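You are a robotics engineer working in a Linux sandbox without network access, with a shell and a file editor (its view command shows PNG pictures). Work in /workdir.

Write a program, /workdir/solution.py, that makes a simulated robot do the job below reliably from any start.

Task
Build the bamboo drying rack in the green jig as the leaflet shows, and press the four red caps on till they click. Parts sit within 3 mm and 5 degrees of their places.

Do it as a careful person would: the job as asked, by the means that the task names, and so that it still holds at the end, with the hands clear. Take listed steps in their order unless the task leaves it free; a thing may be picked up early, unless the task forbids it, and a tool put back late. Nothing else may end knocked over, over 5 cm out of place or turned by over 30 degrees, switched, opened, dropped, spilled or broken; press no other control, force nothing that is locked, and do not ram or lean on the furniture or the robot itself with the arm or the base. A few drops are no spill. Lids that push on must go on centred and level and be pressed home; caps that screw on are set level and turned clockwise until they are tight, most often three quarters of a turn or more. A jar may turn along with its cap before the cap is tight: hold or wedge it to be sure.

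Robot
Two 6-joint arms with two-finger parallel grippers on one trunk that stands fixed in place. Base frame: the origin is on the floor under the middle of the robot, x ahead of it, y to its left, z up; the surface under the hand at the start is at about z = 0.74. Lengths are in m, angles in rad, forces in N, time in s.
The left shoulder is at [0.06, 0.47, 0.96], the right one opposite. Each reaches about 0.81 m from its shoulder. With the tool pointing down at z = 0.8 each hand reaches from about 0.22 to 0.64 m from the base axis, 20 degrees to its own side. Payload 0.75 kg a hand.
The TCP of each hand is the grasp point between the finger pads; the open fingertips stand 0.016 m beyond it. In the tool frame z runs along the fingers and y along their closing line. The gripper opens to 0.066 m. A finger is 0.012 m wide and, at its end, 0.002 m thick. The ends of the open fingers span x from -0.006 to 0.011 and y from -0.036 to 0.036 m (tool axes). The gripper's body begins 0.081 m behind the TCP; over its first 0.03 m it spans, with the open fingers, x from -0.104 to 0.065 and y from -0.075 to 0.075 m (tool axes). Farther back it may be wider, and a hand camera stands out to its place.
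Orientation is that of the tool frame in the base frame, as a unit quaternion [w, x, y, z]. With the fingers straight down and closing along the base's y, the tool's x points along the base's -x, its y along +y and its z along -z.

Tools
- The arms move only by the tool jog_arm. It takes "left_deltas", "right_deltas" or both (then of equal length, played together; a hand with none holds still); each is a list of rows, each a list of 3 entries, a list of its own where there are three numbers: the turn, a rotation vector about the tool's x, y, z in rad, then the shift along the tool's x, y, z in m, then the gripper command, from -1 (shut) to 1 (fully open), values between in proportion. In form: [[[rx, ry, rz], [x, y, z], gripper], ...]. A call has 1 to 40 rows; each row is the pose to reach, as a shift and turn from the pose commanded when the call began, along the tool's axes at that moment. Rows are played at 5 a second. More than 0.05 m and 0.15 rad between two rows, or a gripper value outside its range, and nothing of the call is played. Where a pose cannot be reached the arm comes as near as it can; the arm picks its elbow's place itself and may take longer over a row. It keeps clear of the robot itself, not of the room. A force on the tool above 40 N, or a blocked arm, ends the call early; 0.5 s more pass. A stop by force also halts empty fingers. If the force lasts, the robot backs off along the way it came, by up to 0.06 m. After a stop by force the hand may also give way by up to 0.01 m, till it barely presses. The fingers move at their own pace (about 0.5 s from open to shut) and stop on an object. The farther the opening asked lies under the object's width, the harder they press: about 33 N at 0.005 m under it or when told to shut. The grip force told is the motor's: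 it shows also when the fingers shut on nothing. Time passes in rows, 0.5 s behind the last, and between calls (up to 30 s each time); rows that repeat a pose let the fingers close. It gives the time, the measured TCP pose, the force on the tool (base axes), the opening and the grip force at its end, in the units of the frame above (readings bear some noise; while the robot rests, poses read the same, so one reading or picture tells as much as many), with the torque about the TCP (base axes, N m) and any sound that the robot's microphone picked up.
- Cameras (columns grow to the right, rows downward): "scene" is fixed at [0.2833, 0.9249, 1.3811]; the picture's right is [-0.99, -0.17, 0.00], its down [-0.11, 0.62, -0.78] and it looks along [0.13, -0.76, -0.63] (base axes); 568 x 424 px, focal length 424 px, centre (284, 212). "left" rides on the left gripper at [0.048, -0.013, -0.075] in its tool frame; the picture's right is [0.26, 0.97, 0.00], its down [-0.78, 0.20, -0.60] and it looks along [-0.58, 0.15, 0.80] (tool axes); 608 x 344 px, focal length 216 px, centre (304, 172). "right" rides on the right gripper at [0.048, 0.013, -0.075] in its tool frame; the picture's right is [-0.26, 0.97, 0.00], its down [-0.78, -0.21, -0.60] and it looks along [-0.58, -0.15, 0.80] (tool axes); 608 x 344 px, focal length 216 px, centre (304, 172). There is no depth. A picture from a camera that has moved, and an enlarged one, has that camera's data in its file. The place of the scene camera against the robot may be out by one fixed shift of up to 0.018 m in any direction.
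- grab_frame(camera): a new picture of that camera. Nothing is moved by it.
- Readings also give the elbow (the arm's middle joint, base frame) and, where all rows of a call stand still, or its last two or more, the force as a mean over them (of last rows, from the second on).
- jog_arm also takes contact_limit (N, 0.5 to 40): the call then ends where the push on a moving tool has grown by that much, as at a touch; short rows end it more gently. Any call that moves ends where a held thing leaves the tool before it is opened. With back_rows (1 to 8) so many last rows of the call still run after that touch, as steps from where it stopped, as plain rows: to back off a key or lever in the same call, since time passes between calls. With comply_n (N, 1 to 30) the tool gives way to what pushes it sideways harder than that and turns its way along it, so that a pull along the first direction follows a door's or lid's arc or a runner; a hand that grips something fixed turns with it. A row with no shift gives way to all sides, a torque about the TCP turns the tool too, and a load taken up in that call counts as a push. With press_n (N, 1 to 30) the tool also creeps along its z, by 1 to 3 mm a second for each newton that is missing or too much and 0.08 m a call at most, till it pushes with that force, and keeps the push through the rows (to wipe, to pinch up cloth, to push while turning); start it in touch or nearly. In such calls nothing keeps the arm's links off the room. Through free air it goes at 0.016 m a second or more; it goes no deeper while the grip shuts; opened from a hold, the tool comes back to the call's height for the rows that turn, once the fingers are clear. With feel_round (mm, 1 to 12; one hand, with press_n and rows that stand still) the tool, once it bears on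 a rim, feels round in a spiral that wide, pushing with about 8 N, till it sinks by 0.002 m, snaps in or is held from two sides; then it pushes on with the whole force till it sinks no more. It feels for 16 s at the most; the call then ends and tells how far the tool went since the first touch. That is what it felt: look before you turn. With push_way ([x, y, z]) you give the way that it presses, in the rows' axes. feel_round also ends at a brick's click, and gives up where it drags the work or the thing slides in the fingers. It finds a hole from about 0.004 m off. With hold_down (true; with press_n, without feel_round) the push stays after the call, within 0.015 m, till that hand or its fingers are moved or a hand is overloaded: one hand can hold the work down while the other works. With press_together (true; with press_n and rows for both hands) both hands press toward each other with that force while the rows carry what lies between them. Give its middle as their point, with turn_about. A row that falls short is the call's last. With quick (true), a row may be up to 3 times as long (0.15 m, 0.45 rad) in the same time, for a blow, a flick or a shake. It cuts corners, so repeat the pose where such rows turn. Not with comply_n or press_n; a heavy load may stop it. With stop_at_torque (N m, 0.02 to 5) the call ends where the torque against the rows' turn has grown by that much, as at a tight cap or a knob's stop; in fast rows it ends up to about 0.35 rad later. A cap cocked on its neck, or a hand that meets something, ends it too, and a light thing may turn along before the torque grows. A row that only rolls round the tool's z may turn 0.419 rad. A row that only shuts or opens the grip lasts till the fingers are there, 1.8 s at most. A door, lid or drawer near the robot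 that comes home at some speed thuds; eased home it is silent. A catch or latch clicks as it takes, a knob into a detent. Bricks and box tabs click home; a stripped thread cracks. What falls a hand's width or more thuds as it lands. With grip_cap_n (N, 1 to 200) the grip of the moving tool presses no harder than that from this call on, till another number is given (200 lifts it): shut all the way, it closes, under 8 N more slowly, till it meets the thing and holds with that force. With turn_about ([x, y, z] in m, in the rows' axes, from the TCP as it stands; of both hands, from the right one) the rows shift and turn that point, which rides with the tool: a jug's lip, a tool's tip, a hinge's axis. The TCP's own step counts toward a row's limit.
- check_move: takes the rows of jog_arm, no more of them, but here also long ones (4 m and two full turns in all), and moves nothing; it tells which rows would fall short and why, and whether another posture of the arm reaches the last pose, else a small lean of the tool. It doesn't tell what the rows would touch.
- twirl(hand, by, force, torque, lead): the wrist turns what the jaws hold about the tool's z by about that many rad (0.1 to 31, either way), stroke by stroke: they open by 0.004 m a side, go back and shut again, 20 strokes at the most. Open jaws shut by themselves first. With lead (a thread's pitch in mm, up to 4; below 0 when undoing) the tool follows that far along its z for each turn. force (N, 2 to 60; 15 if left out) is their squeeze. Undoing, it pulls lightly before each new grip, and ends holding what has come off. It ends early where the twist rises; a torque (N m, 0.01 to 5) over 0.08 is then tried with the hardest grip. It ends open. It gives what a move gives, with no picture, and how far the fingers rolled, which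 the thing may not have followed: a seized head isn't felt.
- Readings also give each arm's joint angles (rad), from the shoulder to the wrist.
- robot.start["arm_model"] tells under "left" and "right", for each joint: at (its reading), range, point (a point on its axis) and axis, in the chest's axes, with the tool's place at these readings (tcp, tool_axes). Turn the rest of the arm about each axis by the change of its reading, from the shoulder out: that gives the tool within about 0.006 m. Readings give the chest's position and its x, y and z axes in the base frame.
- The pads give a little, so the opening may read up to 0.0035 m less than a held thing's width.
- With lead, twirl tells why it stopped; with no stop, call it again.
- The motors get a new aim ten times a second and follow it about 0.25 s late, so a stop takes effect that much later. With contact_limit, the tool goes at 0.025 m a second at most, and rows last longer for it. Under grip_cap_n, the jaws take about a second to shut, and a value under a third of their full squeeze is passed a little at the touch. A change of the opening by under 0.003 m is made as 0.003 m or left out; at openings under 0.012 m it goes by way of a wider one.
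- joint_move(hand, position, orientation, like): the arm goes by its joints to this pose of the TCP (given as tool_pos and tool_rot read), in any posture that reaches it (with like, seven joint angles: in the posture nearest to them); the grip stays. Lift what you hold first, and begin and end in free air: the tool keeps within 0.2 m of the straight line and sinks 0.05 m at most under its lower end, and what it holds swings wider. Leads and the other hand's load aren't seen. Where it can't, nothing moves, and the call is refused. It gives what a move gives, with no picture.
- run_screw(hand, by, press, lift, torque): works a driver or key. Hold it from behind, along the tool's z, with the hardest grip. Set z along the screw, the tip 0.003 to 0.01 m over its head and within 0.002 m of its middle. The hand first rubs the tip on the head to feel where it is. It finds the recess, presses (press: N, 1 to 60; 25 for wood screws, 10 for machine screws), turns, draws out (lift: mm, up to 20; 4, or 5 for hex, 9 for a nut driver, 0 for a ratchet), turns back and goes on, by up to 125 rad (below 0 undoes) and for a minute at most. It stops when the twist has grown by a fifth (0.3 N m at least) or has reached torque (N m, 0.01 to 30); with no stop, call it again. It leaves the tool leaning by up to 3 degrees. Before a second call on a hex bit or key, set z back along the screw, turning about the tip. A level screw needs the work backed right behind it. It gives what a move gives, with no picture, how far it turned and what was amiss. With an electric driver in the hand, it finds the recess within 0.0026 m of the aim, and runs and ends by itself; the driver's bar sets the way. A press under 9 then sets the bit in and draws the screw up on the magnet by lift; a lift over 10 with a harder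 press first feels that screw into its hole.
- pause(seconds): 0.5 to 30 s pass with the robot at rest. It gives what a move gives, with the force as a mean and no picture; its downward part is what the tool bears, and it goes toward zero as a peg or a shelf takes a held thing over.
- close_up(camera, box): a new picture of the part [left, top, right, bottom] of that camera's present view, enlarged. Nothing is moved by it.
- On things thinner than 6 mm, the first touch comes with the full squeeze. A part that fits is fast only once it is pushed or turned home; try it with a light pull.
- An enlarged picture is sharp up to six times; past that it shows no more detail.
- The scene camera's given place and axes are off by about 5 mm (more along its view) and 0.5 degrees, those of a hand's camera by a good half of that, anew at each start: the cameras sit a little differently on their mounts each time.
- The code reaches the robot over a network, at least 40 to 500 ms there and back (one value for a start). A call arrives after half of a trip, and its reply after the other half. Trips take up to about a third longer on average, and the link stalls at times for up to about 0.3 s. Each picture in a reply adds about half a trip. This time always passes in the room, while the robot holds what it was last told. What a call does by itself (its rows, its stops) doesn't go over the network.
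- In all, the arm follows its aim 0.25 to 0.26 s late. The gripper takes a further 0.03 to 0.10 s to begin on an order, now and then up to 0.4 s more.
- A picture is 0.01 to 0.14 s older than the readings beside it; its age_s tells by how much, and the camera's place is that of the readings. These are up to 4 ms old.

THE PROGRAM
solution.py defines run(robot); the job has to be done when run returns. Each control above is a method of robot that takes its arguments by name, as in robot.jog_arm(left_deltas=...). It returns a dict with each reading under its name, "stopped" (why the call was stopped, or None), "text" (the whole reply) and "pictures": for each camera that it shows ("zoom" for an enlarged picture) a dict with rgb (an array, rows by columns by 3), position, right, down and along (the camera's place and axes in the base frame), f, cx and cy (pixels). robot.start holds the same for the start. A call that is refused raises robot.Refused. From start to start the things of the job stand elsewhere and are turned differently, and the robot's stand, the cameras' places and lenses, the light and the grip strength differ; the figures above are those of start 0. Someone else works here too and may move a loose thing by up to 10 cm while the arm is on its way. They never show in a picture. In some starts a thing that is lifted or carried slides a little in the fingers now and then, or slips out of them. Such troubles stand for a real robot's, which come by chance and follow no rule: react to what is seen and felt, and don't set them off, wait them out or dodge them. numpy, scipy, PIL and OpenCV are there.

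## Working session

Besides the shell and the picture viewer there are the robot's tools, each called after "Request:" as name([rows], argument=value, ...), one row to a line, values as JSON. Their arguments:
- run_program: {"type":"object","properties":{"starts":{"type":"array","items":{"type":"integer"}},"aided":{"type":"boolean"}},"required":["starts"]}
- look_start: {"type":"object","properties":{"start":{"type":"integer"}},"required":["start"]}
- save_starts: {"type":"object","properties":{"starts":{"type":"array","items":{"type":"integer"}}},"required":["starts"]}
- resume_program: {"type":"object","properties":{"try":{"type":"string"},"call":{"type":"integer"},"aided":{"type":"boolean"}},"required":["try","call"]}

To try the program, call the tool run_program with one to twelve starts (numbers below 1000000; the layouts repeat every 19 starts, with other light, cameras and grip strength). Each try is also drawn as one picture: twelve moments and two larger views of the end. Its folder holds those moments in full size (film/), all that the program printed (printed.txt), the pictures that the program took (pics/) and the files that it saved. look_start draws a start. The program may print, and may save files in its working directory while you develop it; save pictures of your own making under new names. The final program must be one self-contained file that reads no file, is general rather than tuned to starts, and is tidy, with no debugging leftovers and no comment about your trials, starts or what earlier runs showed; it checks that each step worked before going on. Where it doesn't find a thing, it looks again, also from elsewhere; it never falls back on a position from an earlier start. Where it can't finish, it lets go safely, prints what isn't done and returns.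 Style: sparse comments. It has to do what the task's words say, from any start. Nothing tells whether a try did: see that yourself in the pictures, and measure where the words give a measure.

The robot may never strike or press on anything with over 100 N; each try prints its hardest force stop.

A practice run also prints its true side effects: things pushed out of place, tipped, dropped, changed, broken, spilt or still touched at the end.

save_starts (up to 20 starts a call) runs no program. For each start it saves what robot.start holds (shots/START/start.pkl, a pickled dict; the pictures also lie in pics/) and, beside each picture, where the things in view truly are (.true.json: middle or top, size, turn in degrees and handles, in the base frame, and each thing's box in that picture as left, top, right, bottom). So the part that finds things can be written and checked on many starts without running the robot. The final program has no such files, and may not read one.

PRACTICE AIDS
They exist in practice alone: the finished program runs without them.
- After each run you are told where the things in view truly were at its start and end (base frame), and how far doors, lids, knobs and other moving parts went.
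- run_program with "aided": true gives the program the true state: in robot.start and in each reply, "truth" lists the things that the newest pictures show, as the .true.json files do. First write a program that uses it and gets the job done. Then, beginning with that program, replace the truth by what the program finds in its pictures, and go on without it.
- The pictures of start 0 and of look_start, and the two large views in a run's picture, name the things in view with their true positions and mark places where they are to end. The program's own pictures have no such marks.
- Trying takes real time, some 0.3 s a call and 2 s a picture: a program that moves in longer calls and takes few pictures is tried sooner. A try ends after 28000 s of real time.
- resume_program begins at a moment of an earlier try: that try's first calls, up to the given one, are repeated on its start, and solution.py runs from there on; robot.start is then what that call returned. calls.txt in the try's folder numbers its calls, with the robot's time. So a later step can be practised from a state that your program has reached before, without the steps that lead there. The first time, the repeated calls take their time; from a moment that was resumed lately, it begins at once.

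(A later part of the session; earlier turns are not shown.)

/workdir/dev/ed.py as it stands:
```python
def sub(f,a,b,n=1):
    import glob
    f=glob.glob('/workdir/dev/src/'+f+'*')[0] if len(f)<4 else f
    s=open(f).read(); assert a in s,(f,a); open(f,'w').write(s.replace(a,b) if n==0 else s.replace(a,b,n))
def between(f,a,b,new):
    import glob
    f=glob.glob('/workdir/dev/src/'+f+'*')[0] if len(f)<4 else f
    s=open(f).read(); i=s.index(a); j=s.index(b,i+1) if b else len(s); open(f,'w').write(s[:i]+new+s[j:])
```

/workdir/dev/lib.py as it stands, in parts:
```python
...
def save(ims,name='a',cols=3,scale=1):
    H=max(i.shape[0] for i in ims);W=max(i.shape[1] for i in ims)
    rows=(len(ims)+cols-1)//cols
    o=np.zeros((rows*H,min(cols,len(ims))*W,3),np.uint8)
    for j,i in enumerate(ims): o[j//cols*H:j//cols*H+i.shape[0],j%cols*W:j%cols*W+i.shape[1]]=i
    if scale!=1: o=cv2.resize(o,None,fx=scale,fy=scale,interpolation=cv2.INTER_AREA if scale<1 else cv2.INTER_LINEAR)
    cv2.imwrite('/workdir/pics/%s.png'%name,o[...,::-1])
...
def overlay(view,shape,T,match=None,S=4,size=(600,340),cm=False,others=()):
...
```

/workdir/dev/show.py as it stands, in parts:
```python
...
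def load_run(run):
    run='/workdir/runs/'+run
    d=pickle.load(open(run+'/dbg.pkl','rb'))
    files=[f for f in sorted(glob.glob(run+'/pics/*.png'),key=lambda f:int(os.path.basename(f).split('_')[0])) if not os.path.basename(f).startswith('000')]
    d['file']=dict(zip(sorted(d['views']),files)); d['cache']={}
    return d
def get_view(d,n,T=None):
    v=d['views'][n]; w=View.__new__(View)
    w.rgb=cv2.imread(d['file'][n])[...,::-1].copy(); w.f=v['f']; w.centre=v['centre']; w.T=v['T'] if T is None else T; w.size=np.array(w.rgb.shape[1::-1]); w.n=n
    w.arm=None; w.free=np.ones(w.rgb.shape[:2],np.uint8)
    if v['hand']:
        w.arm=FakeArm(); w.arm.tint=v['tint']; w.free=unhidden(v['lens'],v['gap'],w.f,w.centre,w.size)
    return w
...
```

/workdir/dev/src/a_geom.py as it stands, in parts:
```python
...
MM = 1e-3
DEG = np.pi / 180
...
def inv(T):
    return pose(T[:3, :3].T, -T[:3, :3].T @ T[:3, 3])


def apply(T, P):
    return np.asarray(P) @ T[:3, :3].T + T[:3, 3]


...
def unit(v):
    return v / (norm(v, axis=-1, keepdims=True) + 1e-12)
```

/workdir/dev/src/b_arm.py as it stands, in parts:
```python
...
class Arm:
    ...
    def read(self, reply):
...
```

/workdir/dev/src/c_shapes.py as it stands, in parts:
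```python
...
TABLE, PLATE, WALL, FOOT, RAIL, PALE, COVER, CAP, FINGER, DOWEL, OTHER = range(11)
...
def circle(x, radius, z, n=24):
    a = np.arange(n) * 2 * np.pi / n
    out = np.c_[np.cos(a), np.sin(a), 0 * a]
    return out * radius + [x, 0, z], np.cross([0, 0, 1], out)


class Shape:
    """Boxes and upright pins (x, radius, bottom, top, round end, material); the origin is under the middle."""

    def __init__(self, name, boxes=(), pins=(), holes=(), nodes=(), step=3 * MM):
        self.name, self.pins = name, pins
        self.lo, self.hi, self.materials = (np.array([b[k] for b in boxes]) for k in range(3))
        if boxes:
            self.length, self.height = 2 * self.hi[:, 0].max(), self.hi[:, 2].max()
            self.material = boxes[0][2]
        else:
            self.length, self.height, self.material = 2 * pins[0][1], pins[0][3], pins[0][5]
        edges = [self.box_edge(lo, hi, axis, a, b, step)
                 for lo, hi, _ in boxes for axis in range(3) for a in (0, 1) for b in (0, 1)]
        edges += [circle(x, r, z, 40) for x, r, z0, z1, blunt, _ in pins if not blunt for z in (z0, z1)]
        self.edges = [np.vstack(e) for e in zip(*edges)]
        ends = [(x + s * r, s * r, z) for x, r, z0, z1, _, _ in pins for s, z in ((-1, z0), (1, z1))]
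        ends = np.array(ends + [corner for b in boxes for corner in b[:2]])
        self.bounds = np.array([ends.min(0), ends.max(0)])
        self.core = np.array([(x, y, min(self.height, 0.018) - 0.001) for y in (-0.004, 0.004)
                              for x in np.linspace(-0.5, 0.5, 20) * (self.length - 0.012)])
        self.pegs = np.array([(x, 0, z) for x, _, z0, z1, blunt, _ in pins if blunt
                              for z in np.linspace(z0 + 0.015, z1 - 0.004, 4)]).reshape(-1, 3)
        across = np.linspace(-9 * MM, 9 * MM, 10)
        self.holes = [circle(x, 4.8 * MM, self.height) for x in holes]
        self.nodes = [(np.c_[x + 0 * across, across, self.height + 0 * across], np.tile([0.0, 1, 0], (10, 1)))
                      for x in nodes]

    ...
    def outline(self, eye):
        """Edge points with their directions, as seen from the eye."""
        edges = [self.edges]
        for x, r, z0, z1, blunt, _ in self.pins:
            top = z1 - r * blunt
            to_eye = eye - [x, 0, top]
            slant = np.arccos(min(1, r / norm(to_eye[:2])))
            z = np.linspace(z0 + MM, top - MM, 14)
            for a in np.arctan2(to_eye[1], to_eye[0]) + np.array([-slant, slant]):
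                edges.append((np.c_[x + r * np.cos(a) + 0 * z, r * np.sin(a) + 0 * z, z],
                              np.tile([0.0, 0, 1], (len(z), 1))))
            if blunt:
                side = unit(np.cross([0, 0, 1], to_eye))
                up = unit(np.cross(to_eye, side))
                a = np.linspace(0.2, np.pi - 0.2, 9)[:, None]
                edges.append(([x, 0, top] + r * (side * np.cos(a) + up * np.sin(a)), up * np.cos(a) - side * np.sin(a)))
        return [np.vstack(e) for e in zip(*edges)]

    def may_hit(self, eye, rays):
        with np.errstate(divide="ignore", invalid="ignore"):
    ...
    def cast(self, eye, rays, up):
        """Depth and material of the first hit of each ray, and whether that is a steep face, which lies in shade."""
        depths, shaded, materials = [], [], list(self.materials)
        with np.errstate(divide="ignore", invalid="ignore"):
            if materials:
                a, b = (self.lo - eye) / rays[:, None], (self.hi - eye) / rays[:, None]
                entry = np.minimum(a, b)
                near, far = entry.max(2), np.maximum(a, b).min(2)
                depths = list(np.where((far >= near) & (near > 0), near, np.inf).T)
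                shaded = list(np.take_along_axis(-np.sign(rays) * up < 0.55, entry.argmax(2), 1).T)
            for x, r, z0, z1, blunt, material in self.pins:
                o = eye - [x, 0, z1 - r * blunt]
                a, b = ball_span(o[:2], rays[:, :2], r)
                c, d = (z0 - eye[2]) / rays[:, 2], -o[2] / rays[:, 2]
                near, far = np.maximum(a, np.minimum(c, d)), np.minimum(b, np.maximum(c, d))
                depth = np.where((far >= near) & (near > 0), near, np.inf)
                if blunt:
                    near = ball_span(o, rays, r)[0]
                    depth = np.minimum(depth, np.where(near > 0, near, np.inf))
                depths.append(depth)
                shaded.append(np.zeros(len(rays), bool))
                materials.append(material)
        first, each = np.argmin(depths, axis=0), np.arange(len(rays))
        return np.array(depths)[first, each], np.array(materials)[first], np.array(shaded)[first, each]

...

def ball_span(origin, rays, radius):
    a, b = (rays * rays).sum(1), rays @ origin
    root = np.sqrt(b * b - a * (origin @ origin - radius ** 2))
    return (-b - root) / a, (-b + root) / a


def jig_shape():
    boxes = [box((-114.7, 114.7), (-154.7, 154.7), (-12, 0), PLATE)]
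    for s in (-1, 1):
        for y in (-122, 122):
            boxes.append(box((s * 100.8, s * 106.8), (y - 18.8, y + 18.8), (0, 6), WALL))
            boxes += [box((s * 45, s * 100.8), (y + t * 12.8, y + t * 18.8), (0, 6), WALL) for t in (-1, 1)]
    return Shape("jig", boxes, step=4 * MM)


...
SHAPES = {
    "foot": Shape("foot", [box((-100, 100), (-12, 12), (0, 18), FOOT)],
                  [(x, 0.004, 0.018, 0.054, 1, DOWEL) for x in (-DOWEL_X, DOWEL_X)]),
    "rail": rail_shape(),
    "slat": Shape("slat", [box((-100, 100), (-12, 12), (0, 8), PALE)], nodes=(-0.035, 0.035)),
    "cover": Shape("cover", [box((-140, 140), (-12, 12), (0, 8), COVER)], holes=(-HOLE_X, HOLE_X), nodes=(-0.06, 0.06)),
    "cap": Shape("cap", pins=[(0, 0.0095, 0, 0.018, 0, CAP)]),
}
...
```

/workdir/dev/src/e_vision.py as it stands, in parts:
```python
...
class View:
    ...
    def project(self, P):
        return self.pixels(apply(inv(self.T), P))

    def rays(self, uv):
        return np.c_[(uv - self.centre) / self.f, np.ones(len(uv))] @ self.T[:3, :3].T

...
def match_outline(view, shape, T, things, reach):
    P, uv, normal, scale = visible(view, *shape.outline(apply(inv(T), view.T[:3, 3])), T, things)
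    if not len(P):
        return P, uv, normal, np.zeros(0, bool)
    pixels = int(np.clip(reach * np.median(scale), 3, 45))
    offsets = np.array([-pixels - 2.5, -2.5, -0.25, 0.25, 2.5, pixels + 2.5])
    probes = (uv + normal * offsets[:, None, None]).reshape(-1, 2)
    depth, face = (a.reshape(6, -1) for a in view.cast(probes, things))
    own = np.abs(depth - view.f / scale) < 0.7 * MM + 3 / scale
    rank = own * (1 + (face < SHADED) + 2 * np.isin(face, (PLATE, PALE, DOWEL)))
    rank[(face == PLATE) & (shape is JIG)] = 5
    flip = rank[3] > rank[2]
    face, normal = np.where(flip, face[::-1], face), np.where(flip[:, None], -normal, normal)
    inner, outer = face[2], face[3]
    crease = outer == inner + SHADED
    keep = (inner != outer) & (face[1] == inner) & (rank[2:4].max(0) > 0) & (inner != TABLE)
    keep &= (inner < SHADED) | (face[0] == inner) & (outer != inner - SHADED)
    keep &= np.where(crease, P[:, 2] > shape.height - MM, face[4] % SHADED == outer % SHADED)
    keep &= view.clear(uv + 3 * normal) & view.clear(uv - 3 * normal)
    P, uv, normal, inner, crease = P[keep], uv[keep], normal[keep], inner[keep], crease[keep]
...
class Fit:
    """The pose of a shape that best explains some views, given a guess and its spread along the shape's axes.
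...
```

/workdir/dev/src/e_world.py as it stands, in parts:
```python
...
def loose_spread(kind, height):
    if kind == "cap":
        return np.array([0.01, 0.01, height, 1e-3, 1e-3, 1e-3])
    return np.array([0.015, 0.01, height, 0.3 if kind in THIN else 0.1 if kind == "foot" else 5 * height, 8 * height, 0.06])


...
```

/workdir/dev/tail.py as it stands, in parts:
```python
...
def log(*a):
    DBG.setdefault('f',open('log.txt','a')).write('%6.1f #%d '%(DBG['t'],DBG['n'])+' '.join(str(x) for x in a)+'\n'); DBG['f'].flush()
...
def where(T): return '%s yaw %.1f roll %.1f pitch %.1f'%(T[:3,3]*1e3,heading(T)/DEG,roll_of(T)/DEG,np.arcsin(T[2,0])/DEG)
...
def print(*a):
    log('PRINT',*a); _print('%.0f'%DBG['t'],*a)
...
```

```bash
cd /workdir && cat dev/src/h_plan.py; cat dev/show.py dev/z.py dev/lg.sh dev/ed.py; ls runs | tail -8
```

```text
# ---------------------------------------------------------------- grips

TIP = 0.016
LEANS = np.arange(-20, 36, 5) * DEG
GRIP_OPENINGS = (0.044, 0.038, 0.033)
BODY = np.array([(x, y, -0.081) for x in np.linspace(-0.104, 0.065, 12) for y in np.linspace(-0.075, 0.075, 11)])
Carry = namedtuple("Carry", "cost arm grip end opening")


def finger_points(opening):
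    return np.array([(x * (0.006 + 0.22 * back), side * (opening / 2 + y * (0.003 + 0.5 * back)), TIP - back)
                     for back in (0, 0.006, 0.013, 0.021, 0.03, 0.04, 0.055)
                     for x in (-1, 0, 1) for y in (0, 1) for side in (-1, 1)])


def grip_at(x, floor, yaw, lean, back):
    """The tool pose that has its pads, that far behind their tips, at x and the tips' lowest edge at the floor."""
    R = tool_turn(yaw, lean)
    z = floor + back * np.cos(lean) + 0.006 * abs(np.sin(lean))
    return pose(R, np.array([x, 0, z]) - R @ [0, 0, TIP - back])


@lru_cache
def grips(kind, by_dowel=False):
    """Tool poses in the part's frame, and their costs."""
    round_about = np.arange(24) * np.pi / 12
    if kind == "cap":
        found = [(grip_at(0, 0.005, yaw, lean, 0.006), (lean / 0.4) ** 2)
                 for yaw in round_about for lean in LEANS[LEANS > -0.01]]
    elif by_dowel:
        found = [(grip_at(x, 0.024, yaw, lean, 0.01), (lean / 0.5) ** 2 + 2 * np.cos(yaw) ** 2)
                 for x in (-DOWEL_X, DOWEL_X) for yaw in round_about for lean in LEANS[LEANS > -0.01]]
    else:
        floor, best = (0.001 if kind in THIN else 0.003), (0.021 if kind in ("rail", "cover") else 0)
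        found = [(grip_at(x, floor, yaw, lean, 0.004), (lean / 0.45) ** 2 + ((abs(x) - best) / 0.028) ** 2)
                 for x in np.arange(-2, 3) * 0.021 for yaw in (0, np.pi) for lean in LEANS]
    return tuple(np.array(column) for column in zip(*found))


def variants(kind, T):
    count = 24 if kind == "cap" else 2
    return np.array([T @ pose(rz(2 * np.pi * i / count)) for i in range(count)])


def as_gripped(part):
    """The pose by which to set the fingers: a strip that lies rolled is taken across its corners."""
    roll = roll_of(part.T)
    if abs(roll) < 4 * DEG or part.kind not in THIN:
        return rolled(part.T, part.shape, -roll)
    if abs(roll) < 12 * DEG:
        return part.T
    kept = np.sign(roll) * np.clip(abs(roll) - 20 * DEG, 0, 20 * DEG)
    lowest = HALF_WIDTH * abs(np.sin(roll)) + part.shape.height / 2 * (np.cos(roll) - np.cos(kept))
    return shift(z=0.022 * abs(np.sin(kept)) - lowest) @ rolled(part.T, part.shape, kept - roll)


class Planner(Bench):
    """Chooses arm and grip for a part, and a stop on the way where one hand cannot do it alone."""

    def room(self, tool, opening, things):
        """How much room the open hand has in that pose."""
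        fingers, body = apply(tool, finger_points(opening)), apply(tool, BODY)
        gaps = [body[:, 2].min() - self.table - 0.028]
        for shape, T in nearby(things, tool, 0.33):
            gaps += [shape.distance(apply(inv(T), fingers)).min(), shape.distance(apply(inv(T), body)).min() - 0.012]
        return min(gaps)

    def opening_for(self, tool, things):
        for margin in (0.004, 0.002, 0):
            for opening in GRIP_OPENINGS:
                if self.room(tool, opening, things) > margin:
                    return opening
        return None

    def reachable(self, arm, tool):
        return arm.posture(tool) is not None and arm.posture(shift(z=self.clear_height - tool[2, 3]) @ tool) is not None

    def carry(self, part, start, ends, end_costs=0.0, by_dowel=False, extra=0.0):
        """The best way for one hand to bring the part from the start to one of the ends, or None."""
        G, costs = grips(part.kind, by_dowel)
        arms, things = list(self.arms.values()), self.things(part)
        table = np.array([costs + extra + arm.effort(start @ G) + arm.effort(ends[:, None] @ G) for arm in arms])
        table += np.reshape(end_costs, (-1, 1))
        for _ in range(150):
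            a, e, g = np.unravel_index(table.argmin(), table.shape)
            if not np.isfinite(table[a, e, g]):
                break
            opening = self.opening_for(start @ G[g], things) if self.reachable(arms[a], start @ G[g]) else None
            if opening is None:
                table[a, :, g] = np.inf
            elif self.room(ends[e] @ G[g], 0.03, things) < -0.001 or not self.reachable(arms[a], ends[e] @ G[g]):
                table[a, e, g] = np.inf
            else:
                return Carry(table[a, e, g], arms[a], G[g], ends[e], opening)
        return None

    def onward_costs(self, kind, stops, target):
        G, costs = grips(kind)
        return np.min([(costs + arm.effort(variants(kind, target)[:, None] @ G).min(0) + arm.effort(stops[:, None] @ G)).min(1)
                       for arm in self.arms.values()], axis=0)

    def footprint(self, part, margin):
        length, width = part.shape.bounds[1, :2] + margin
        return np.array([(x, y, 0) for x in np.linspace(-length, length, int(length / 0.005) + 2)
                         for y in np.linspace(-width, width, 5)])

    def vacant(self, part, T, margin):
        P = apply(T, self.footprint(part, margin)) + [0, 0, 0.004]
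        return all(shape.distance(apply(inv(S), P)).min() > 0.002 for shape, S in nearby(self.things(part), T))

    def rests(self, part):
        """Known places where the part can be laid down."""
        stops = []
        if part.kind == "foot":
            stops = [self.jig @ pose(rz(yaw), (x, y, 0)) for x in (-0.05, 0, 0.05) for y in np.arange(-3, 4) * 0.025
                     for yaw in np.arange(24) * np.pi / 12]
            stops = [T for T in stops if (np.abs(apply(inv(self.jig) @ T, self.footprint(part, 0))[:, :2]) < [0.125, 0.15]).all()]
        if part.kind == "slat":
            on_teeth = [self.jig @ shift(0, k * NOTCH_PITCH, 0.034) for k in (-1.5, -0.5, 0.5, 1.5)]
            stops = [T for S in on_teeth + self.bearers for T in variants("slat", pose(rz(heading(S)), S[:3, 3]))]
        return [T for T in stops if self.vacant(part, T, 0.007)]

    def bare_spots(self, part, around):
        """Places on the bare table near a point, after a fresh look."""
        chart = Chart(around - 0.25, (0.5, 0.5), self.table, 0.004)
        for dx in (-0.07, 0.07):
            chart.add(self.look_down(around[0] + dx, around[1], 0.14))
        bare = cv2.blur(chart.evidence(TABLE, FOOT), (2, 2)) > 0
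        outline, stops = self.footprint(part, 0.012), []
        turns = [0] if part.kind == "cap" else np.arange(12) * np.pi / 6
        step = 0.01 if part.kind == "cap" else 0.025
        for x in np.arange(max(around[0] - 0.15, self.jig[0, 3] - 0.1), min(around[0] + 0.15, self.jig[0, 3] + 0.2), step):
            for y in np.arange(-0.15, 0.15, step) + around[1]:
                for turn in turns:
                    T = pose(rz(turn), (x, y, self.table))
                    i, j = np.clip((apply(T, outline)[:, :2] - chart.corner) / chart.cell + 0.5, 0, len(bare) - 1).astype(int).T
                    if bare[i, j].mean() > 0.97 and self.vacant(part, T, 0.012):
                        stops.append(T)
        return stops

    def relay(self, part, stops, target, extra):
        """The best way to one of the stops from which the part can be taken on to the target."""
        if not stops:
            return None
        stops = np.array(stops)
        onward = self.onward_costs(part.kind, stops, target)
        order = np.argsort(onward)[:400]
        stops, onward = stops[order], onward[order]
        if part.kind == "cap":
            stops, onward = np.concatenate([variants("cap", T) for T in stops[:120]]), np.repeat(onward[:120], 24)
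        for _ in range(10):
            way = self.carry(part, as_gripped(part), stops, onward, extra=extra)
            if way is None and part.kind == "foot":
                way = self.carry(part, as_gripped(part), stops, onward, by_dowel=True)
            if way is None or self.carry(part, way.end, variants(part.kind, target)):
                return way
            onward[norm(stops[:, :3, 3] - way.end[:3, 3], axis=1) < 0.005] = np.inf
        return None

    def direct(self, part, target, extra=0.0):
        if abs(roll_of(part.T)) > 12 * DEG:
            return None
        return self.carry(part, as_gripped(part), variants(part.kind, target), extra=extra)

    def clutter(self, part, views):
        """For each grip on a cap, a cost for fingers that would come down on anything but the bare table."""
        if part.kind != "cap":
            return 0.0
        tips = np.array([(x, s * y, TIP, 1) for x in (-0.005, 0.005) for y in (0.017, 0.023, 0.029) for s in (-1, 1)])
        P = (as_gripped(part) @ grips("cap")[0] @ tips.T).transpose(0, 2, 1)[..., :3]
        P[..., 2] = part.T[2, 3]
        bare = np.max([view.likeness(view.colours(view.project(P)))[..., [TABLE, FOOT]].sum(-1) for view in views], axis=0)
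        return 5 * (1 - bare.mean(1))
# usage: show.py RUN fit ids... [c = class map]
exec(open('/workdir/dev/lib.py').read())
def load_run(run):
    run='/workdir/runs/'+run
    d=pickle.load(open(run+'/dbg.pkl','rb'))
    files=[f for f in sorted(glob.glob(run+'/pics/*.png'),key=lambda f:int(os.path.basename(f).split('_')[0])) if not os.path.basename(f).startswith('000')]
    d['file']=dict(zip(sorted(d['views']),files)); d['cache']={}
    return d
def get_view(d,n,T=None):
    v=d['views'][n]; w=View.__new__(View)
    w.rgb=cv2.imread(d['file'][n])[...,::-1].copy(); w.f=v['f']; w.centre=v['centre']; w.T=v['T'] if T is None else T; w.size=np.array(w.rgb.shape[1::-1]); w.n=n
    w.arm=None; w.free=np.ones(w.rgb.shape[:2],np.uint8)
    if v['hand']:
        w.arm=FakeArm(); w.arm.tint=v['tint']; w.free=unhidden(v['lens'],v['gap'],w.f,w.centre,w.size)
    return w
def shape_of(n): return JIG if n=='jig' else SHAPES[n]
if __name__=='__main__':
    d=load_run(sys.argv[1]); ims=[]; cm='c' in sys.argv
    for a in sys.argv[2:]:
        if a=='c': continue
        if a[0]=='#': ims.append(get_view(d,int(a[1:])).rgb); continue
        f=d['fits'][int(a)]
        for (n,T,_,_),m,e in zip(f['views'],f['matches'],f['errors']):
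            im=overlay(get_view(d,n,T),shape_of(f['pieces'][0][0]),shift(*e[:3])@f['T'],(None,m),cm=cm)
            cv2.putText(im,'%s #%d'%(a,n),(4,14),0,.5,(255,255,255)); ims.append(im)
    save(ims,cols=2 if len(ims)<5 else 3,scale=1 if len(ims)<5 else .8)
exec(open('/workdir/dev/show.py').read().split("if __name__")[0])
def crop(view,shape,T,box,S,m=None,cm=False):
    im=(classmap(view) if cm else view.rgb)[box[1]:box[3],box[0]:box[2]]
    im=cv2.resize(np.clip(im*(1 if cm else 1.6),0,255).astype(np.uint8),None,fx=S,fy=S,interpolation=cv2.INTER_CUBIC)
    P,uv,n,s=visible(view,*shape.outline(apply(inv(T),view.T[:3,3])),T,[(shape,T)])
    for pts,c in ((uv,(0,255,255)),(m if m is not None else [],(255,0,255))):
        for p in pts: cv2.circle(im,tuple((((p-box[:2]+.5)*S-.5)*8).round().astype(int)),10,c,-1,cv2.LINE_AA,3)
    return im
#!/bin/sh
# usage: lg.sh RUN [from call] [to call] [extra grep -v pattern]
f=/workdir/runs/$1/log.txt
awk -v a=${2:-0} -v b=${3:-99999} '{n=substr($2,2)+0; if(n>=a&&n<=b) print}' $f | grep -v "${4:-  lower}" | awk '{ if($3=="confirm"){buf[n++]=$0} else { if($3!="SURVEY") for(i=0;i<n;i++) print buf[i]; n=0; print } }' | sed 's/^ *[0-9.]* //; s/  */ /g; s/\[ /[/g; s/\["\(left\|right\) joints allow.*//' | cut -c1-170
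def sub(f,a,b,n=1):
    import glob
    f=glob.glob('/workdir/dev/src/'+f+'*')[0] if len(f)<4 else f
    s=open(f).read(); assert a in s,(f,a); open(f,'w').write(s.replace(a,b) if n==0 else s.replace(a,b,n))
def between(f,a,b,new):
    import glob
    f=glob.glob('/workdir/dev/src/'+f+'*')[0] if len(f)<4 else f
    s=open(f).read(); i=s.index(a); j=s.index(b,i+1) if b else len(s); open(f,'w').write(s[:i]+new+s[j:])
012_start11
013_start11
014_start11
015_start11
016_start1
016_start11
017_start1
017_start11
```

```bash
cd /workdir && grep -n "WAY direct cap" runs/017_start1/log.txt | head; n=$(grep "WAY direct cap" runs/017_start1/log.txt | head -1 | awk '{print substr($2,2)}'); dev/lg.sh 017_start1 $n 1400 "  lower\|pregrasp" | head -100
```

```text
636:1186.1 #820 WAY direct cap [311.9 -69.5 735. ] yaw 44.8 roll -0.0 pitch 0.5 left cost 0.8 lean 15 at [ 1.3  2.2 22. ] open 0.044 -> [483.3 240.4 794.3] yaw 90.8 roll 0.0 pitch 0.0
711:1340.7 #924 WAY direct cap [310.6 -72.2 735.4] yaw -0.3 roll -0.0 pitch 0.8 left cost 0.9 lean 15 at [-1.8  1.8 22. ] open 0.033 -> [483.3 240.4 794.3] yaw 15.8 roll 0.0 pitch 0.0
839:1525.0 #1056 WAY direct cap [545.1 206.9 740. ] yaw 0.0 roll -0.0 pitch 0.0 left cost 0.3 lean 5 at [-0.9  0.  21.5] open 0.044 -> [483.3 240.4 794.3] yaw -29.2 roll 0.0 pitch 0.0
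858:1591.6 #1097 WAY direct cap [609.5 190.8 736.5] yaw -0.0 roll -0.0 pitch 0.0 left cost 1.2 lean 20 at [-3.   1.7 22.1] open 0.044 -> [483.3 240.4 794.3] yaw 0.8 roll 0.0 pitch 0.0
929:1739.0 #1200 WAY direct cap [311.6 -68.7 734.7] yaw 44.9 roll -0.0 pitch 0.8 left cost 0.8 lean 15 at [ 1.3  2.2 22. ] open 0.044 -> [483.3 240.4 794.3] yaw 90.8 roll 0.0 pitch 0.0
#820 confirm cap fit 235 [311.9 -69.5 735. ] yaw 44.8 roll -0.0 pitch 0.5 share 0.98 shown 1.00 colour 0.95
#820 WAY direct cap [311.9 -69.5 735. ] yaw 44.8 roll -0.0 pitch 0.5 left cost 0.8 lean 15 at [1.3 2.2 22. ] open 0.044 -> [483.3 240.4 794.3] yaw 90.8 roll 0.0 pitch 0.0
#832 picked cap gap 17.8
#835 in_hand fit 237 [-0.4 -2. -0.3] mm [0.8 -0.4 -0. ] deg share 1.00 n 26 sd [0.4 0.9 1. 2.5 2.4 0.9]
#837 in_hand fit 238 [-0.2 -0.4 -0.4] mm [0.6 0.1 0. ] deg share 1.00 n 26 sd [0.4 0.9 1. 2.5 2.4 0.9]
#837 anchor [0.5 1.4 0.2] mm [-0. -0. -0.] deg
#846 in_hand fit 240 [0.6 0.4 0.4] mm [-1. 0.1 0. ] deg share 1.00 n 25 sd [0.4 0.9 1. 2.6 2.4 0.9]
#846 PECK cap stirred left 5.2
#850 PECK cap 0 left -3.2
#851 TEXT None 
#851 press [3.3 -0.5 -3.6] lag 10.8 F [-3. 2.3 14.9] gap 17.8 heard: snap
#852 press [4. -0.8 -3.9] lag 14.5 F [-10.2 5.1 23.2] gap 17.8 heard: snap
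#853 press [4.6 -1.5 -5.6] lag 16.9 F [-11.5 6.8 26. ] gap 17.6 heard: snap
#854 press [5.2 -1.7 -6. ] lag 20.5 F [-13.8 8.4 29.8] gap 17.5 heard: snap
#855 TEXT stopped in row 2 (left hand): the force on the tool passed its limit at 40 N (the readings are from after the stop); the commanded pose is now the measured one 
#855 OFF left [-14.6 1.1 -21.5] mm [0.6 -2.1 -0.8] deg q [0.54, 0.49, 1.8, -0.08, 0.5, 0.03] rows 2 
#855 PRINT the left arm stopped: stopped in row 2 (left hand): the force on the tool passed its limit at 40 N (the readings are from after the stop); the commanded pose i
#879 SURVEY {'foot': 0, 'rail': 0, 'slat': 0, 'cover': 0, 'cap': 3}
#883 confirm cap fit 244 [644.7 -173.8 739.7] yaw -0.0 roll 0.0 pitch 0.0 share 1.00 shown 1.00 colour 0.93
#887 WAY relay cap [644.7 -173.8 739.7] yaw -0.0 roll 0.0 pitch 0.0 right cost 3.1 lean 30 at [-4.3 -2.5 21.9] open 0.044 -> [309.1 -70. 740.3] yaw 0.0 roll 0.0 pitch 0.0
#901 picked cap gap 17.6
#904 in_hand fit 246 [0.2 0.6 0.1] mm [1.1 1.3 0. ] deg share 0.96 n 25 sd [1.2 0.5 0.7 1.9 2. 0.9]
#924 confirm cap fit 247 [310.6 -72.2 735.4] yaw -0.3 roll -0.0 pitch 0.8 share 1.00 shown 1.00 colour 0.96
#924 WAY direct cap [310.6 -72.2 735.4] yaw -0.3 roll -0.0 pitch 0.8 left cost 0.9 lean 15 at [-1.8 1.8 22. ] open 0.033 -> [483.3 240.4 794.3] yaw 15.8 roll 0.0 pitch 0.
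#934 picked cap gap 18.0
#937 in_hand fit 249 [3.1 -0.8 -0.3] mm [0.2 1. 0. ] deg share 1.00 n 23 sd [0.9 0.6 1. 2.3 3.1 0.9]
#939 in_hand fit 250 [0.3 -0.3 -0.4] mm [0.2 0.7 0. ] deg share 1.00 n 23 sd [0.9 0.6 1. 2.4 3.1 0.9]
#939 anchor [-2.2 1.4 0.8] mm [-0. -0. 0.1] deg
#954 in_hand fit 252 [-0.9 0.2 0.7] mm [0.3 -0.3 -0. ] deg share 0.40 n 10 sd [1. 1. 1.2 2.8 3.4 0.9]
#954 PECK cap stirred left 12.9
#955 PECK cap 0 left 12.6
#957 in_hand fit 253 [-0.1 0.8 0.1] mm [-0.2 0.1 0. ] deg share 0.55 n 12 sd [1. 0.7 1. 2.4 3.4 0.9]
#957 anchor [-2.1 1.7 1.8] mm [0.1 -0.1 0. ] deg
#970 in_hand fit 255 [-1.9 1.3 1.5] mm [-0.1 0.1 0. ] deg share 0.46 n 11 sd [1.2 0.9 1.2 2.6 3.4 0.9]
#970 PECK cap stirred left 12.9
#971 PECK cap 1 left 12.5
#973 in_hand fit 256 [-2.6 1.4 2.2] mm [-0.9 0.4 -0. ] deg share 0.54 n 13 sd [0.9 0.6 1. 2.4 3.3 0.9]
#973 anchor [-2.3 1.7 1.4] mm [0.1 -0. 0. ] deg
#982 in_hand fit 258 [-1. -0.5 0.8] mm [0.2 0.1 0. ] deg share 0.39 n 9 sd [1. 0.9 1. 2.8 3.4 0.9]
#982 PECK cap stirred left 15.9
#983 PECK cap 2 left 14.7
#985 in_hand fit 259 [-0.3 1.4 0.6] mm [-0.7 0.3 -0. ] deg share 0.44 n 11 sd [1. 0.6 1. 2.4 3.4 0.9]
#985 anchor [-2.2 1.4 0.7] mm [-0. -0. 0.] deg
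#992 in_hand fit 261 [2.7 -1.7 -1.4] mm [1.1 0.5 -0. ] deg share 0.50 n 11 sd [0.9 0.6 0.9 2.7 3.4 0.9]
#992 PECK cap stirred left 16.8
#993 PECK cap 3 left 16.1
#995 in_hand fit 262 [1.9 -0.2 -1.4] mm [2.3 2.6 0. ] deg share 0.61 n 14 sd [1.1 0.7 0.9 2.6 3.2 0.9]
#995 anchor [-2.4 1.5 0.4] mm [-0. 0. 0.2] deg
#1005 in_hand fit 264 [-2.1 2.2 1.2] mm [0.7 0. -0. ] deg share 0.46 n 12 sd [1. 0.7 0.9 2.8 3.3 0.9]
#1005 PECK cap stirred left 17.1
#1006 PECK cap 4 left 16.7
#1008 in_hand fit 265 [-0.8 0.4 0.7] mm [0.8 0.6 -0. ] deg share 0.42 n 11 sd [1. 0.7 0.9 2.8 3.2 0.9]
#1008 anchor [-2.2 1.9 1.5] mm [0. -0. 0.1] deg
#1017 in_hand fit 267 [-0.4 -0.9 0. ] mm [0.6 0.5 0. ] deg share 0.50 n 12 sd [1.1 0.9 0.9 2.7 3.1 0.9]
#1017 PECK cap stirred left 16.2
#1018 PECK cap 5 left 15.3
#1019 press [8.5 -4.7 14.8] lag 29.1 F [-8.5 4.9 26.4] gap 17.8 
#1020 press [10.2 -5.8 13.1] lag 31.4 F [-6.5 3. 26.3] gap 18.0 
#1021 OFF left [-28.9 1.2 -20.3] mm [-0.2 -4.8 0.1] deg q [0.54, 0.45, 1.87, -0.15, 0.34, 0.1] rows 2 
#1021 press [12.8 -5.8 7.7] lag 30.0 F [0.4 0.3 21.5] gap 16.9 
#1022 OFF left [-30.9 1.1 -22.7] mm [-0.3 -5. 0. ] deg q [0.55, 0.46, 1.87, -0.16, 0.33, 0.11] rows 2 
#1022 press [13.5 -6.3 6.7] lag 33.0 F [-2.5 1.1 26. ] gap 16.7 
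#1023 press [13.1 -5.6 -1.5] lag 28.8 F [2.3 -0.7 20.4] gap 16.6 
#1024 OFF left [-30.4 1.6 -22.2] mm [-0.3 -4.7 0.1] deg q [0.54, 0.48, 1.87, -0.17, 0.31, 0.11] rows 2 
#1024 press [13.7 -5.6 -1.8] lag 32.5 F [-2.5 1.4 26. ] gap 16.6 
#1025 OFF left [-32.7 2.2 -25.4] mm [-0.3 -5. -0. ] deg q [0.54, 0.48, 1.87, -0.17, 0.31, 0.12] rows 2 
#1025 press [14.6 -5.6 -2. ] lag 36.3 F [-7.7 4.2 33.1] gap 16.6 
#1026 OFF left [-34.9 2.5 -28.3] mm [-0.3 -5.3 0. ] deg q [0.54, 0.48, 1.87, -0.18, 0.3, 0.12] rows 2 
#1026 press [15.5 -5.9 -2.5] lag 39.9 F [-10.6 7. 37.5] gap 16.6 
#1027 TEXT stopped in row 2 (left hand): the force on the tool passed its limit at 40 N (the readings are from after the stop); the commanded pose is now the measured one
#1027 OFF left [-37.9 2.9 -33.1] mm [-0.2 -5.6 -0.1] deg q [0.54, 0.48, 1.87, -0.17, 0.3, 0.11] rows 2 
#1027 PRINT the left arm stopped: stopped in row 2 (left hand): the force on the tool passed its limit at 40 N (the readings are from after the stop); the commanded pose 
#1051 SURVEY {'foot': 0, 'rail': 0, 'slat': 0, 'cover': 0, 'cap': 3}
#1056 confirm cap fit 271 [545.1 206.9 740. ] yaw 0.0 roll -0.0 pitch 0.0 share 0.40 shown 1.00 colour 0.87
#1056 WAY direct cap [545.1 206.9 740. ] yaw 0.0 roll -0.0 pitch 0.0 left cost 0.3 lean 5 at [-0.9 0. 21.5] open 0.044 -> [483.3 240.4 794.3] yaw -29.2 roll 0.0 pitch 0.0
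#1069 PRINT the left hand is empty
#1092 SURVEY {'foot': 0, 'rail': 0, 'slat': 0, 'cover': 0, 'cap': 3}
#1097 confirm cap fit 276 [609.5 190.8 736.5] yaw -0.0 roll -0.0 pitch 0.0 share 0.45 shown 1.00 colour 0.96
#1097 WAY direct cap [609.5 190.8 736.5] yaw -0.0 roll -0.0 pitch 0.0 left cost 1.2 lean 20 at [-3. 1.7 22.1] open 0.044 -> [483.3 240.4 794.3] yaw 0.8 roll 0.0 pitch 0.0
#1110 picked cap gap 17.1
#1113 in_hand fit 278 [6.7 0.5 4.7] mm [0.2 0.5 0. ] deg share 0.50 n 9 sd [2.1 0.9 1.3 2.8 3.4 0.9]
#1115 in_hand fit 279 [2.1 0.7 -0.9] mm [0.9 1.5 0. ] deg share 0.46 n 12 sd [1.7 0.9 1.1 2.6 3.2 0.9]
#1115 anchor [-1.9 0.2 0.6] mm [0. -0. 0.1] deg
#1132 in_hand fit 281 [0.4 -1.4 -0.4] mm [0.7 1.8 -0. ] deg share 0.63 n 12 sd [1.6 0.9 1. 2.8 2.9 0.9]
#1132 PECK cap stirred left 14.3
#1133 TEXT stopped in row 1 (left hand): the force on the tool passed its limit at 43 N (the readings are from after the stop); the commanded pose is now the measured one
#1133 OFF left [-12.6 0.8 -17.5] mm [-0.2 -1.6 -0.5] deg q [0.55, 0.39, 1.93, -0.07, 0.38, 0.03] rows 1 
#1133 PRINT the left arm stopped: stopped in row 1 (left hand): the force on the tool passed its limit at 43 N (the readings are from after the stop); the commanded pose 
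#1157 SURVEY {'foot': 0, 'rail': 0, 'slat': 0, 'cover': 0, 'cap': 2}
#1161 confirm cap fit 284 [585.3 -247.3 738. ] yaw 0.0 roll -0.0 pitch 0.0 share 1.00 shown 1.00 colour 0.90
#1165 WAY relay cap [585.3 -247.3 738. ] yaw 0.0 roll -0.0 pitch 0.0 right cost 1.2 lean 10 at [-1.7 -0.4 21.8] open 0.044 -> [309.1 -70. 740.3] yaw 45.0 roll 0.0 pitch 0
#1178 picked cap gap 17.6
#1181 in_hand fit 286 [0.8 -0. 0.2] mm [-0.2 -0.6 0. ] deg share 1.00 n 21 sd [0.8 0.3 1. 2.2 3.1 0.9]
#1200 confirm cap fit 287 [311.6 -68.7 734.7] yaw 44.9 roll -0.0 pitch 0.8 share 0.99 shown 1.00 colour 0.95
#1200 WAY direct cap [311.6 -68.7 734.7] yaw 44.9 roll -0.0 pitch 0.8 left cost 0.8 lean 15 at [1.3 2.2 22. ] open 0.044 -> [483.3 240.4 794.3] yaw 90.8 roll 0.0 pitch 0.
#1213 picked cap gap 17.6
#1216 in_hand fit 289 [-0.4 -2.2 0.1] mm [0.8 -0.3 0. ] deg share 1.00 n 25 sd [0.4 0.9 0.9 2.6 2.5 0.9]
#1218 in_hand fit 290 [-0.2 -0.4 -0.5] mm [0.3 -0.1 0. ] deg share 0.84 n 21 sd [0.4 0.9 1. 2.7 2.4 0.9]
#1218 anchor [-0.1 1.6 0.2] mm [-0. -0. 0.] deg
#1228 in_hand fit 292 [0.5 0.5 0.5] mm [-0.2 -0.7 -0. ] deg share 0.42 n 11 sd [0.8 1.2 1.1 2.8 2.9 0.9]
```

```bash
cd /workdir && python dev/show.py 017_start1 235 238 240 252
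```

```text
(no output)
```

View /workdir/pics/a.png

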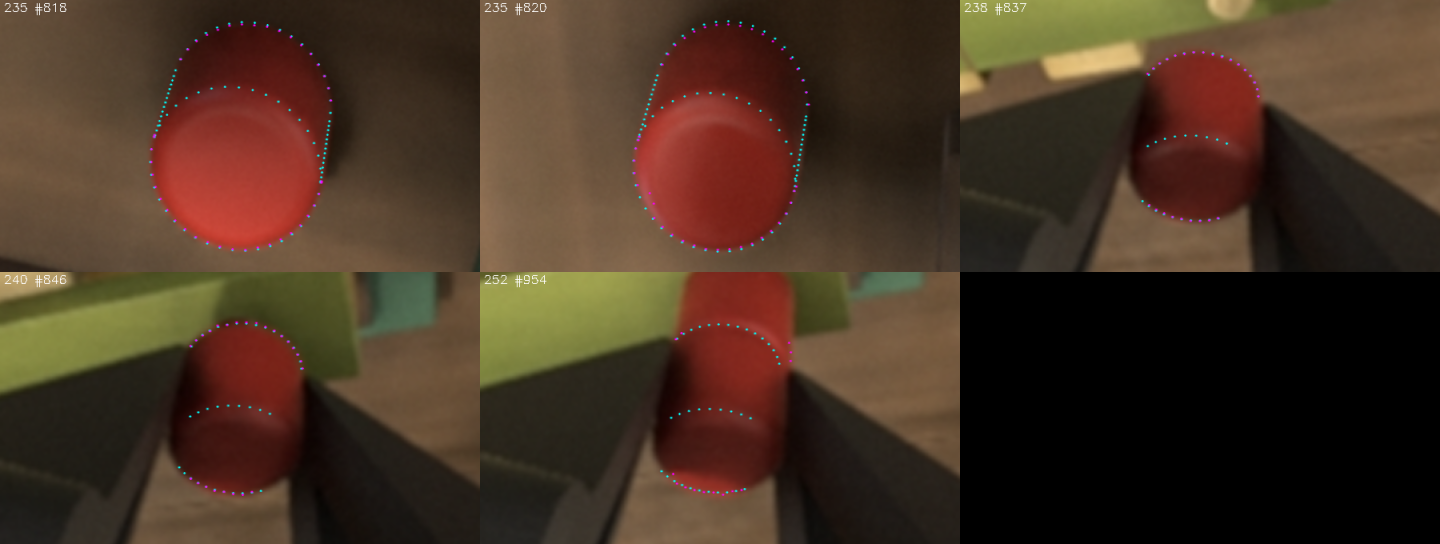

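```bash
cd /workdir && cat dev/lib.py | head -60; cat > /tmp/ih.py <<'E'
exec(open('/workdir/dev/show.py').read().split("if __name__")[0])
import re
np.set_printoptions(precision=1,suppress=True,linewidth=200)
for run in ['014_start11','015_start11','016_start1','016_start11','017_start1','017_start11']:
    d=load_run(run); out=[]
    for l in open('/workdir/runs/'+run+'/log.txt'):
        m=re.search(r'in_hand fit (\d+).*share (\S+) n (\d+)',l)
        if not m: continue
        f=d['fits'][int(m[1])]; n,T,_,_=f['views'][0]; v=d['views'][n]
        H=v['lens']@inv(T)@f['T']; k=f['pieces'][0][0]; sh=SHAPES[k]
        if k=='cap' or v['gap']<0.015: continue
        c=apply(inv(H),[0,0,0.011])*[1,0,0]+[0,0,sh.height/2]
        s=np.sign(H[1,1])
        out.append((k,v['hand'][0],apply(H,c)[1]*1e3,-s*H[0,1]/DEG,s*H[2,1]/DEG,float(m[2])))
    for k in SHAPES:
        for h in 'lr':
            a=np.array([o[2:] for o in out if o[0]==k and o[1]==h])
            if len(a): print(run,k,h,len(a),'y yaw roll share: mean',a.mean(0),'sd',a.std(0))
E
python /tmp/ih.py
```

```text
import pickle,glob,sys,os
import numpy as np
np.set_printoptions(precision=4,suppress=True,linewidth=200)
def trace(*a): pass
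_src=''.join(open(f).read() for f in sorted(glob.glob('/workdir/dev/src/*.py')))
exec(compile(_src,'src','exec'))
def load_views(path):
    d=pickle.load(open(path+'/views.pkl','rb'))
    vs=[]
    for v in d['views']:
        w=View.__new__(View); w.__dict__.update(v); w.arm=None; w.size=np.array(w.rgb.shape[1::-1]); vs.append(w)
    d['views']=vs
    return d
KIND={'dowelled foot':'foot','notched rail':'rail','green cover strip':'cover','bamboo slat':'slat','dowel cap':'cap'}
def truth_pose(t):
    k=KIND[t['name']]; h={'foot':.054}.get(k,SHAPES[k].height)
    return k,pose(rz((t['yaw']+(90 if k=='foot' else 0))*DEG),np.array(t['centre'])-[0,0,h/2])
def save(ims,name='a',cols=3,scale=1):
    H=max(i.shape[0] for i in ims);W=max(i.shape[1] for i in ims)
    rows=(len(ims)+cols-1)//cols
    o=np.zeros((rows*H,min(cols,len(ims))*W,3),np.uint8)
    for j,i in enumerate(ims): o[j//cols*H:j//cols*H+i.shape[0],j%cols*W:j%cols*W+i.shape[1]]=i
    if scale!=1: o=cv2.resize(o,None,fx=scale,fy=scale,interpolation=cv2.INTER_AREA if scale<1 else cv2.INTER_LINEAR)
    cv2.imwrite('/workdir/pics/%s.png'%name,o[...,::-1])
class FakeArm: pass
def add_tint(d):
    for h in HANDS:
        a=FakeArm(); a.hand=h; cs=[]
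        for v in d['views'][:d['n0']]:
            if v.hand==h:
                P=apply(d['jig'],[(x,y,0) for x in np.linspace(-.1,.1,12) for y in np.linspace(-.09,.09,12)])
                uv=v.project(P); cs.append(v.colours(uv[None])[0][v.clear(uv)])
        c=np.vstack(cs); a.tint=PLATE_COLOUR/np.median(c/c[:,1:2].clip(1),0)
        for v in d['views']:
            if v.hand==h: v.arm=a
PAL=np.array([(90,70,60),(0,150,150),(90,90,255),(255,90,0),(255,220,0),(255,255,255),(0,255,0),(255,0,100),(0,0,0),(0,0,0),(160,0,255)],float)
def classmap(v): return (v.likeness(cv2.blur(v.rgb,(2,2)).astype(np.float32))@PAL).astype(np.uint8)
def overlay(view,shape,T,match=None,S=4,size=(600,340),cm=False,others=()):
    P,uv,normal,scale=visible(view,*shape.outline(apply(inv(T),view.T[:3,3])),T,[(shape,T)]+list(others))
    if not len(uv): return np.zeros((size[1],size[0],3),np.uint8)
    c=(uv.min(0)+uv.max(0))/2
    S=min(S,*(np.array(size)/(uv.max(0)-uv.min(0)+20)))
    M=np.array([[S,0,size[0]/2-S*c[0]],[0,S,size[1]/2-S*c[1]]])
    im=cv2.warpAffine(classmap(view) if cm else view.rgb,M,size,flags=cv2.INTER_CUBIC)
    for p in uv: cv2.circle(im,tuple(((M@[*p,1])*8).round().astype(int)),6,(0,255,255),-1,cv2.LINE_AA,3)
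    if match is not None:
        for p in match[1]: cv2.circle(im,tuple(((M@[*p,1])*8).round().astype(int)),6,(255,0,255),-1,cv2.LINE_AA,3)
    return im
014_start11 foot l 4 y yaw roll share: mean [ 0.6  0.2 -0.6  1. ] sd [0.1 0.1 0.4 0. ]
014_start11 foot r 4 y yaw roll share: mean [-0.6  0.5 -1.3  0.7] sd [0.3 0.1 1.3 0.1]
015_start11 foot l 4 y yaw roll share: mean [ 0.1 -0.6  0.9  0.9] sd [0.3 0.3 1.  0.1]
015_start11 foot r 2 y yaw roll share: mean [-0.8  0.5 -0.2  0.6] sd [0.2 0.  0.5 0. ]
016_start1 foot l 4 y yaw roll share: mean [0.1 0.3 0.6 0.8] sd [0.1 0.1 0.4 0. ]
016_start1 foot r 14 y yaw roll share: mean [ 0.3  0.3 -0.4  0.7] sd [0.2 0.4 1.4 0.1]
016_start1 rail l 9 y yaw roll share: mean [ 0.3 -0.1  0.4  0.9] sd [0.1 0.3 0.3 0.1]
016_start11 foot l 14 y yaw roll share: mean [-0.   0.  -0.4  0.9] sd [0.5 1.2 1.4 0. ]
017_start1 foot l 2 y yaw roll share: mean [-0.1  0.3  0.8  0.7] sd [0.2 0.1 0.8 0. ]
017_start1 foot r 2 y yaw roll share: mean [ 0.2  0.2 -0.1  0.7] sd [0.2 0.1 0.  0. ]
017_start1 rail l 6 y yaw roll share: mean [0.  0.1 0.8 0.9] sd [0.2 0.1 0.4 0. ]
017_start1 slat l 8 y yaw roll share: mean [-0.  -0.   0.2  1. ] sd [0.1 0.2 0.2 0. ]
017_start1 slat r 10 y yaw roll share: mean [0.5 0.3 0.  0.9] sd [0.  0.3 0.4 0.1]
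017_start1 cover l 6 y yaw roll share: mean [0.1 0.1 0.5 1. ] sd [0.2 0.1 0.6 0. ]
017_start11 foot l 4 y yaw roll share: mean [ 0.5  0.6 -0.8  0.9] sd [0.1 0.2 0.8 0.1]
017_start11 rail l 10 y yaw roll share: mean [-0.4 -0.1  1.6  0.9] sd [0.6 0.3 0.6 0.1]
```

```bash
cd /workdir && cp -r dev/src dev/src_017 && cat > /tmp/e.py <<'E'
exec(open('dev/ed.py').read())
sub('c_','(x, radius, bottom, top, round end, material)','(x, radius, bottom, top, rounding of the top, material)')
sub('c_','''        edges += [circle(x, r, z, 40) for x, r, z0, z1, blunt, _ in pins if not blunt for z in (z0, z1)]
''','''        edges += [circle(x, r, z0, 40) for x, r, z0, *_ in pins if not boxes]
''')
sub('c_','''[(x, 0, z) for x, _, z0, z1, blunt, _ in pins if blunt
''','''[(x, 0, z) for x, _, z0, z1, _, _ in pins if boxes
''')
between('c_','        for x, r, z0, z1, blunt, _ in self.pins:\n            top =','        return [np.vstack(e) for e in zip(*edges)]\n\n    def may_hit','''        for x, r, z0, z1, rounding, _ in self.pins:
            to_eye = eye - [x, 0, z1 - rounding]
            slant = np.arccos(min(1, r / norm(to_eye[:2])))
            turns = np.arctan2(to_eye[1], to_eye[0]) + np.linspace(slant, 2 * np.pi - slant, int(r / 0.00036))
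            out = np.c_[np.cos(turns), np.sin(turns), 0 * turns]
            rise = np.linspace(z0 + MM, z1 - rounding, 12)[:, None] * [0, 0, 1] + [x, 0, 0]
            edges += [(rise + r * side, np.tile([0.0, 0, 1], (len(rise), 1))) for side in out[[0, -1]]]
            away, above = out @ to_eye - (r - rounding), to_eye[2]
            up = np.arctan2(above, away) - np.arccos(np.minimum(rounding / np.hypot(away, above), 1))
            crest = out * (r - rounding + rounding * np.cos(up))[:, None] + [x, 0, z1 - rounding]
            crest[:, 2] += rounding * np.sin(up)
            edges.append((crest, unit(np.gradient(crest, axis=0))))
''')
between('c_','            for x, r, z0, z1, blunt, material in self.pins:','                shaded.append(','''            for x, r, z0, z1, rounding, material in self.pins:
                depths.append(pin_depth(eye - [x, 0, z0], rays, r, z1 - z0, rounding))
''')
between('c_','def ball_span','def jig_shape','''def pin_depth(eye, rays, radius, height, rounding):
    a, b = (rays[:, :2] ** 2).sum(1), rays[:, :2] @ eye[:2]
    root = np.sqrt(b * b - a * (eye[:2] @ eye[:2] - radius ** 2))
    c, d = -eye[2] / rays[:, 2], (height - eye[2]) / rays[:, 2]
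    near, far = np.maximum((-b - root) / a, np.minimum(c, d)), np.minimum((-b + root) / a, np.maximum(c, d))
    depth = np.where((far >= near) & (near > 0), near, np.inf)
    open_rays = np.flatnonzero(np.isfinite(depth))
    for _ in range(8):
        P = eye + rays[open_rays] * depth[open_rays, None]
        beyond = np.maximum(1 - (radius - rounding) / norm(P[:, :2], axis=1, keepdims=True), 0)
        out = np.c_[P[:, :2] * beyond, np.maximum(P[:, 2] - height + rounding, 0)]
        gap, closing = norm(out, axis=1) - rounding, -(unit(out) * rays[open_rays]).sum(1)
        depth[open_rays] += np.where(gap < 1e-6, 0, np.where(closing > 0, gap / closing, np.inf))
        open_rays = open_rays[(gap >= 1e-6) & (closing > 0)]
    return depth


''')
sub('c_','0.018, 0.054, 1, DOWEL','0.018, 0.054, 0.004, DOWEL')
sub('c_','(0, 0.0095, 0, 0.018, 0, CAP)','(0, 0.0095, 0, 0.018, 0.0025, CAP)')
sub('e_v','''    own = np.abs(depth - view.f / scale) < 0.7 * MM + 3 / scale
''','''    own = np.abs(depth - view.f / scale) < 0.7 * MM + 3 / scale
    alone = view.cast(probes[2 * len(P):4 * len(P)], [(shape, T)])[0].reshape(2, -1)
    own[2:4] |= np.isfinite(alone) & (alone <= depth[2:4]) & np.isinf(alone[::-1])
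''')
E
python /tmp/e.py && sed -i "s#f=glob.glob('/workdir/dev/src/'+f+'\*')\[0\]#f=sorted(glob.glob('/workdir/dev/src/'+f+'*'))[0]#" dev/ed.py && cat > /tmp/cap.py <<'E'
exec(open('/workdir/dev/show.py').read().split("if __name__")[0])
np.set_printoptions(precision=1,suppress=True,linewidth=200)
d=load_run('017_start1'); ims=[]
for r,h,fil in ((9.5,18,1),(9.5,18,2),(9.5,18,3),(9.5,18,4),(9.3,18,3)):
    sh=Shape('cap',pins=[(0,r*MM,0,h*MM,fil*MM,CAP)]); print(r,h,fil)
    for i in (235,244,247,284):
        f=d['fits'][i]; vs=[get_view(d,n,T) for n,T,_,_ in f['views']]
        F=Fit(sh,f['T'],vs,loose_spread('cap',8*MM),[],(5,2.5,1.5,1),slack=.35*MM)
        res=[]
        for v in vs:
            P,uv,n,good=match_outline(v,sh,F.T,[(sh,F.T)],1*MM)
            res+=list((((uv-v.project(apply(F.T,P)))*n).sum(1))[good])
        print('   ',i,F.T[:3,3]*1e3,'share %.2f n %d rms %.2f'%(F.share,F.support,np.std(res)))
        if fil==3 and r==9.5 and i<245: ims+=[overlay(v,sh,F.T,match_outline(v,sh,F.T,[(sh,F.T)],1*MM)) for v in vs]
save(ims,cols=2)
E
python /tmp/cap.py
```

```text
9.5 18 1
    235 [311.8 -69.3 735.9] share 0.94 n 130 rms 1.92
    244 [ 644.4 -173.8  741.3] share 0.99 n 134 rms 0.61
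    247 [310.6 -72.  736.3] share 0.99 n 136 rms 1.70
    284 [ 585.3 -247.4  739. ] share 1.00 n 136 rms 0.65
9.5 18 2
    235 [311.7 -69.2 736.8] share 1.00 n 138 rms 1.98
    244 [ 644.4 -173.8  742.2] share 1.00 n 135 rms 0.41
    247 [310.5 -71.9 737.2] share 0.99 n 137 rms 1.60
    284 [ 585.3 -247.5  740. ] share 1.00 n 136 rms 0.56
9.5 18 3
    235 [311.7 -69.1 737.7] share 0.99 n 136 rms 1.98
    244 [ 644.2 -173.7  743.4] share 1.00 n 135 rms 0.65
    247 [310.5 -71.7 738.1] share 0.99 n 136 rms 1.68
    284 [ 585.3 -247.6  740.9] share 0.99 n 135 rms 0.77
9.5 18 4
    235 [311.7 -69.  738.5] share 0.96 n 133 rms 1.84
    244 [ 644.1 -173.7  744.6] share 1.00 n 135 rms 1.04
    247 [310.5 -71.7 738.9] share 0.98 n 135 rms 1.65
    284 [ 585.3 -247.6  741.8] share 0.99 n 135 rms 1.06
9.3 18 3
    235 [311.6 -68.9 738.4] share 0.99 n 134 rms 1.91
    244 [ 643.9 -173.7  745.2] share 1.00 n 133 rms 1.87
    247 [310.3 -71.6 738.7] share 0.98 n 133 rms 1.76
    284 [ 585.2 -247.7  741.9] share 1.00 n 134 rms 1.56
```

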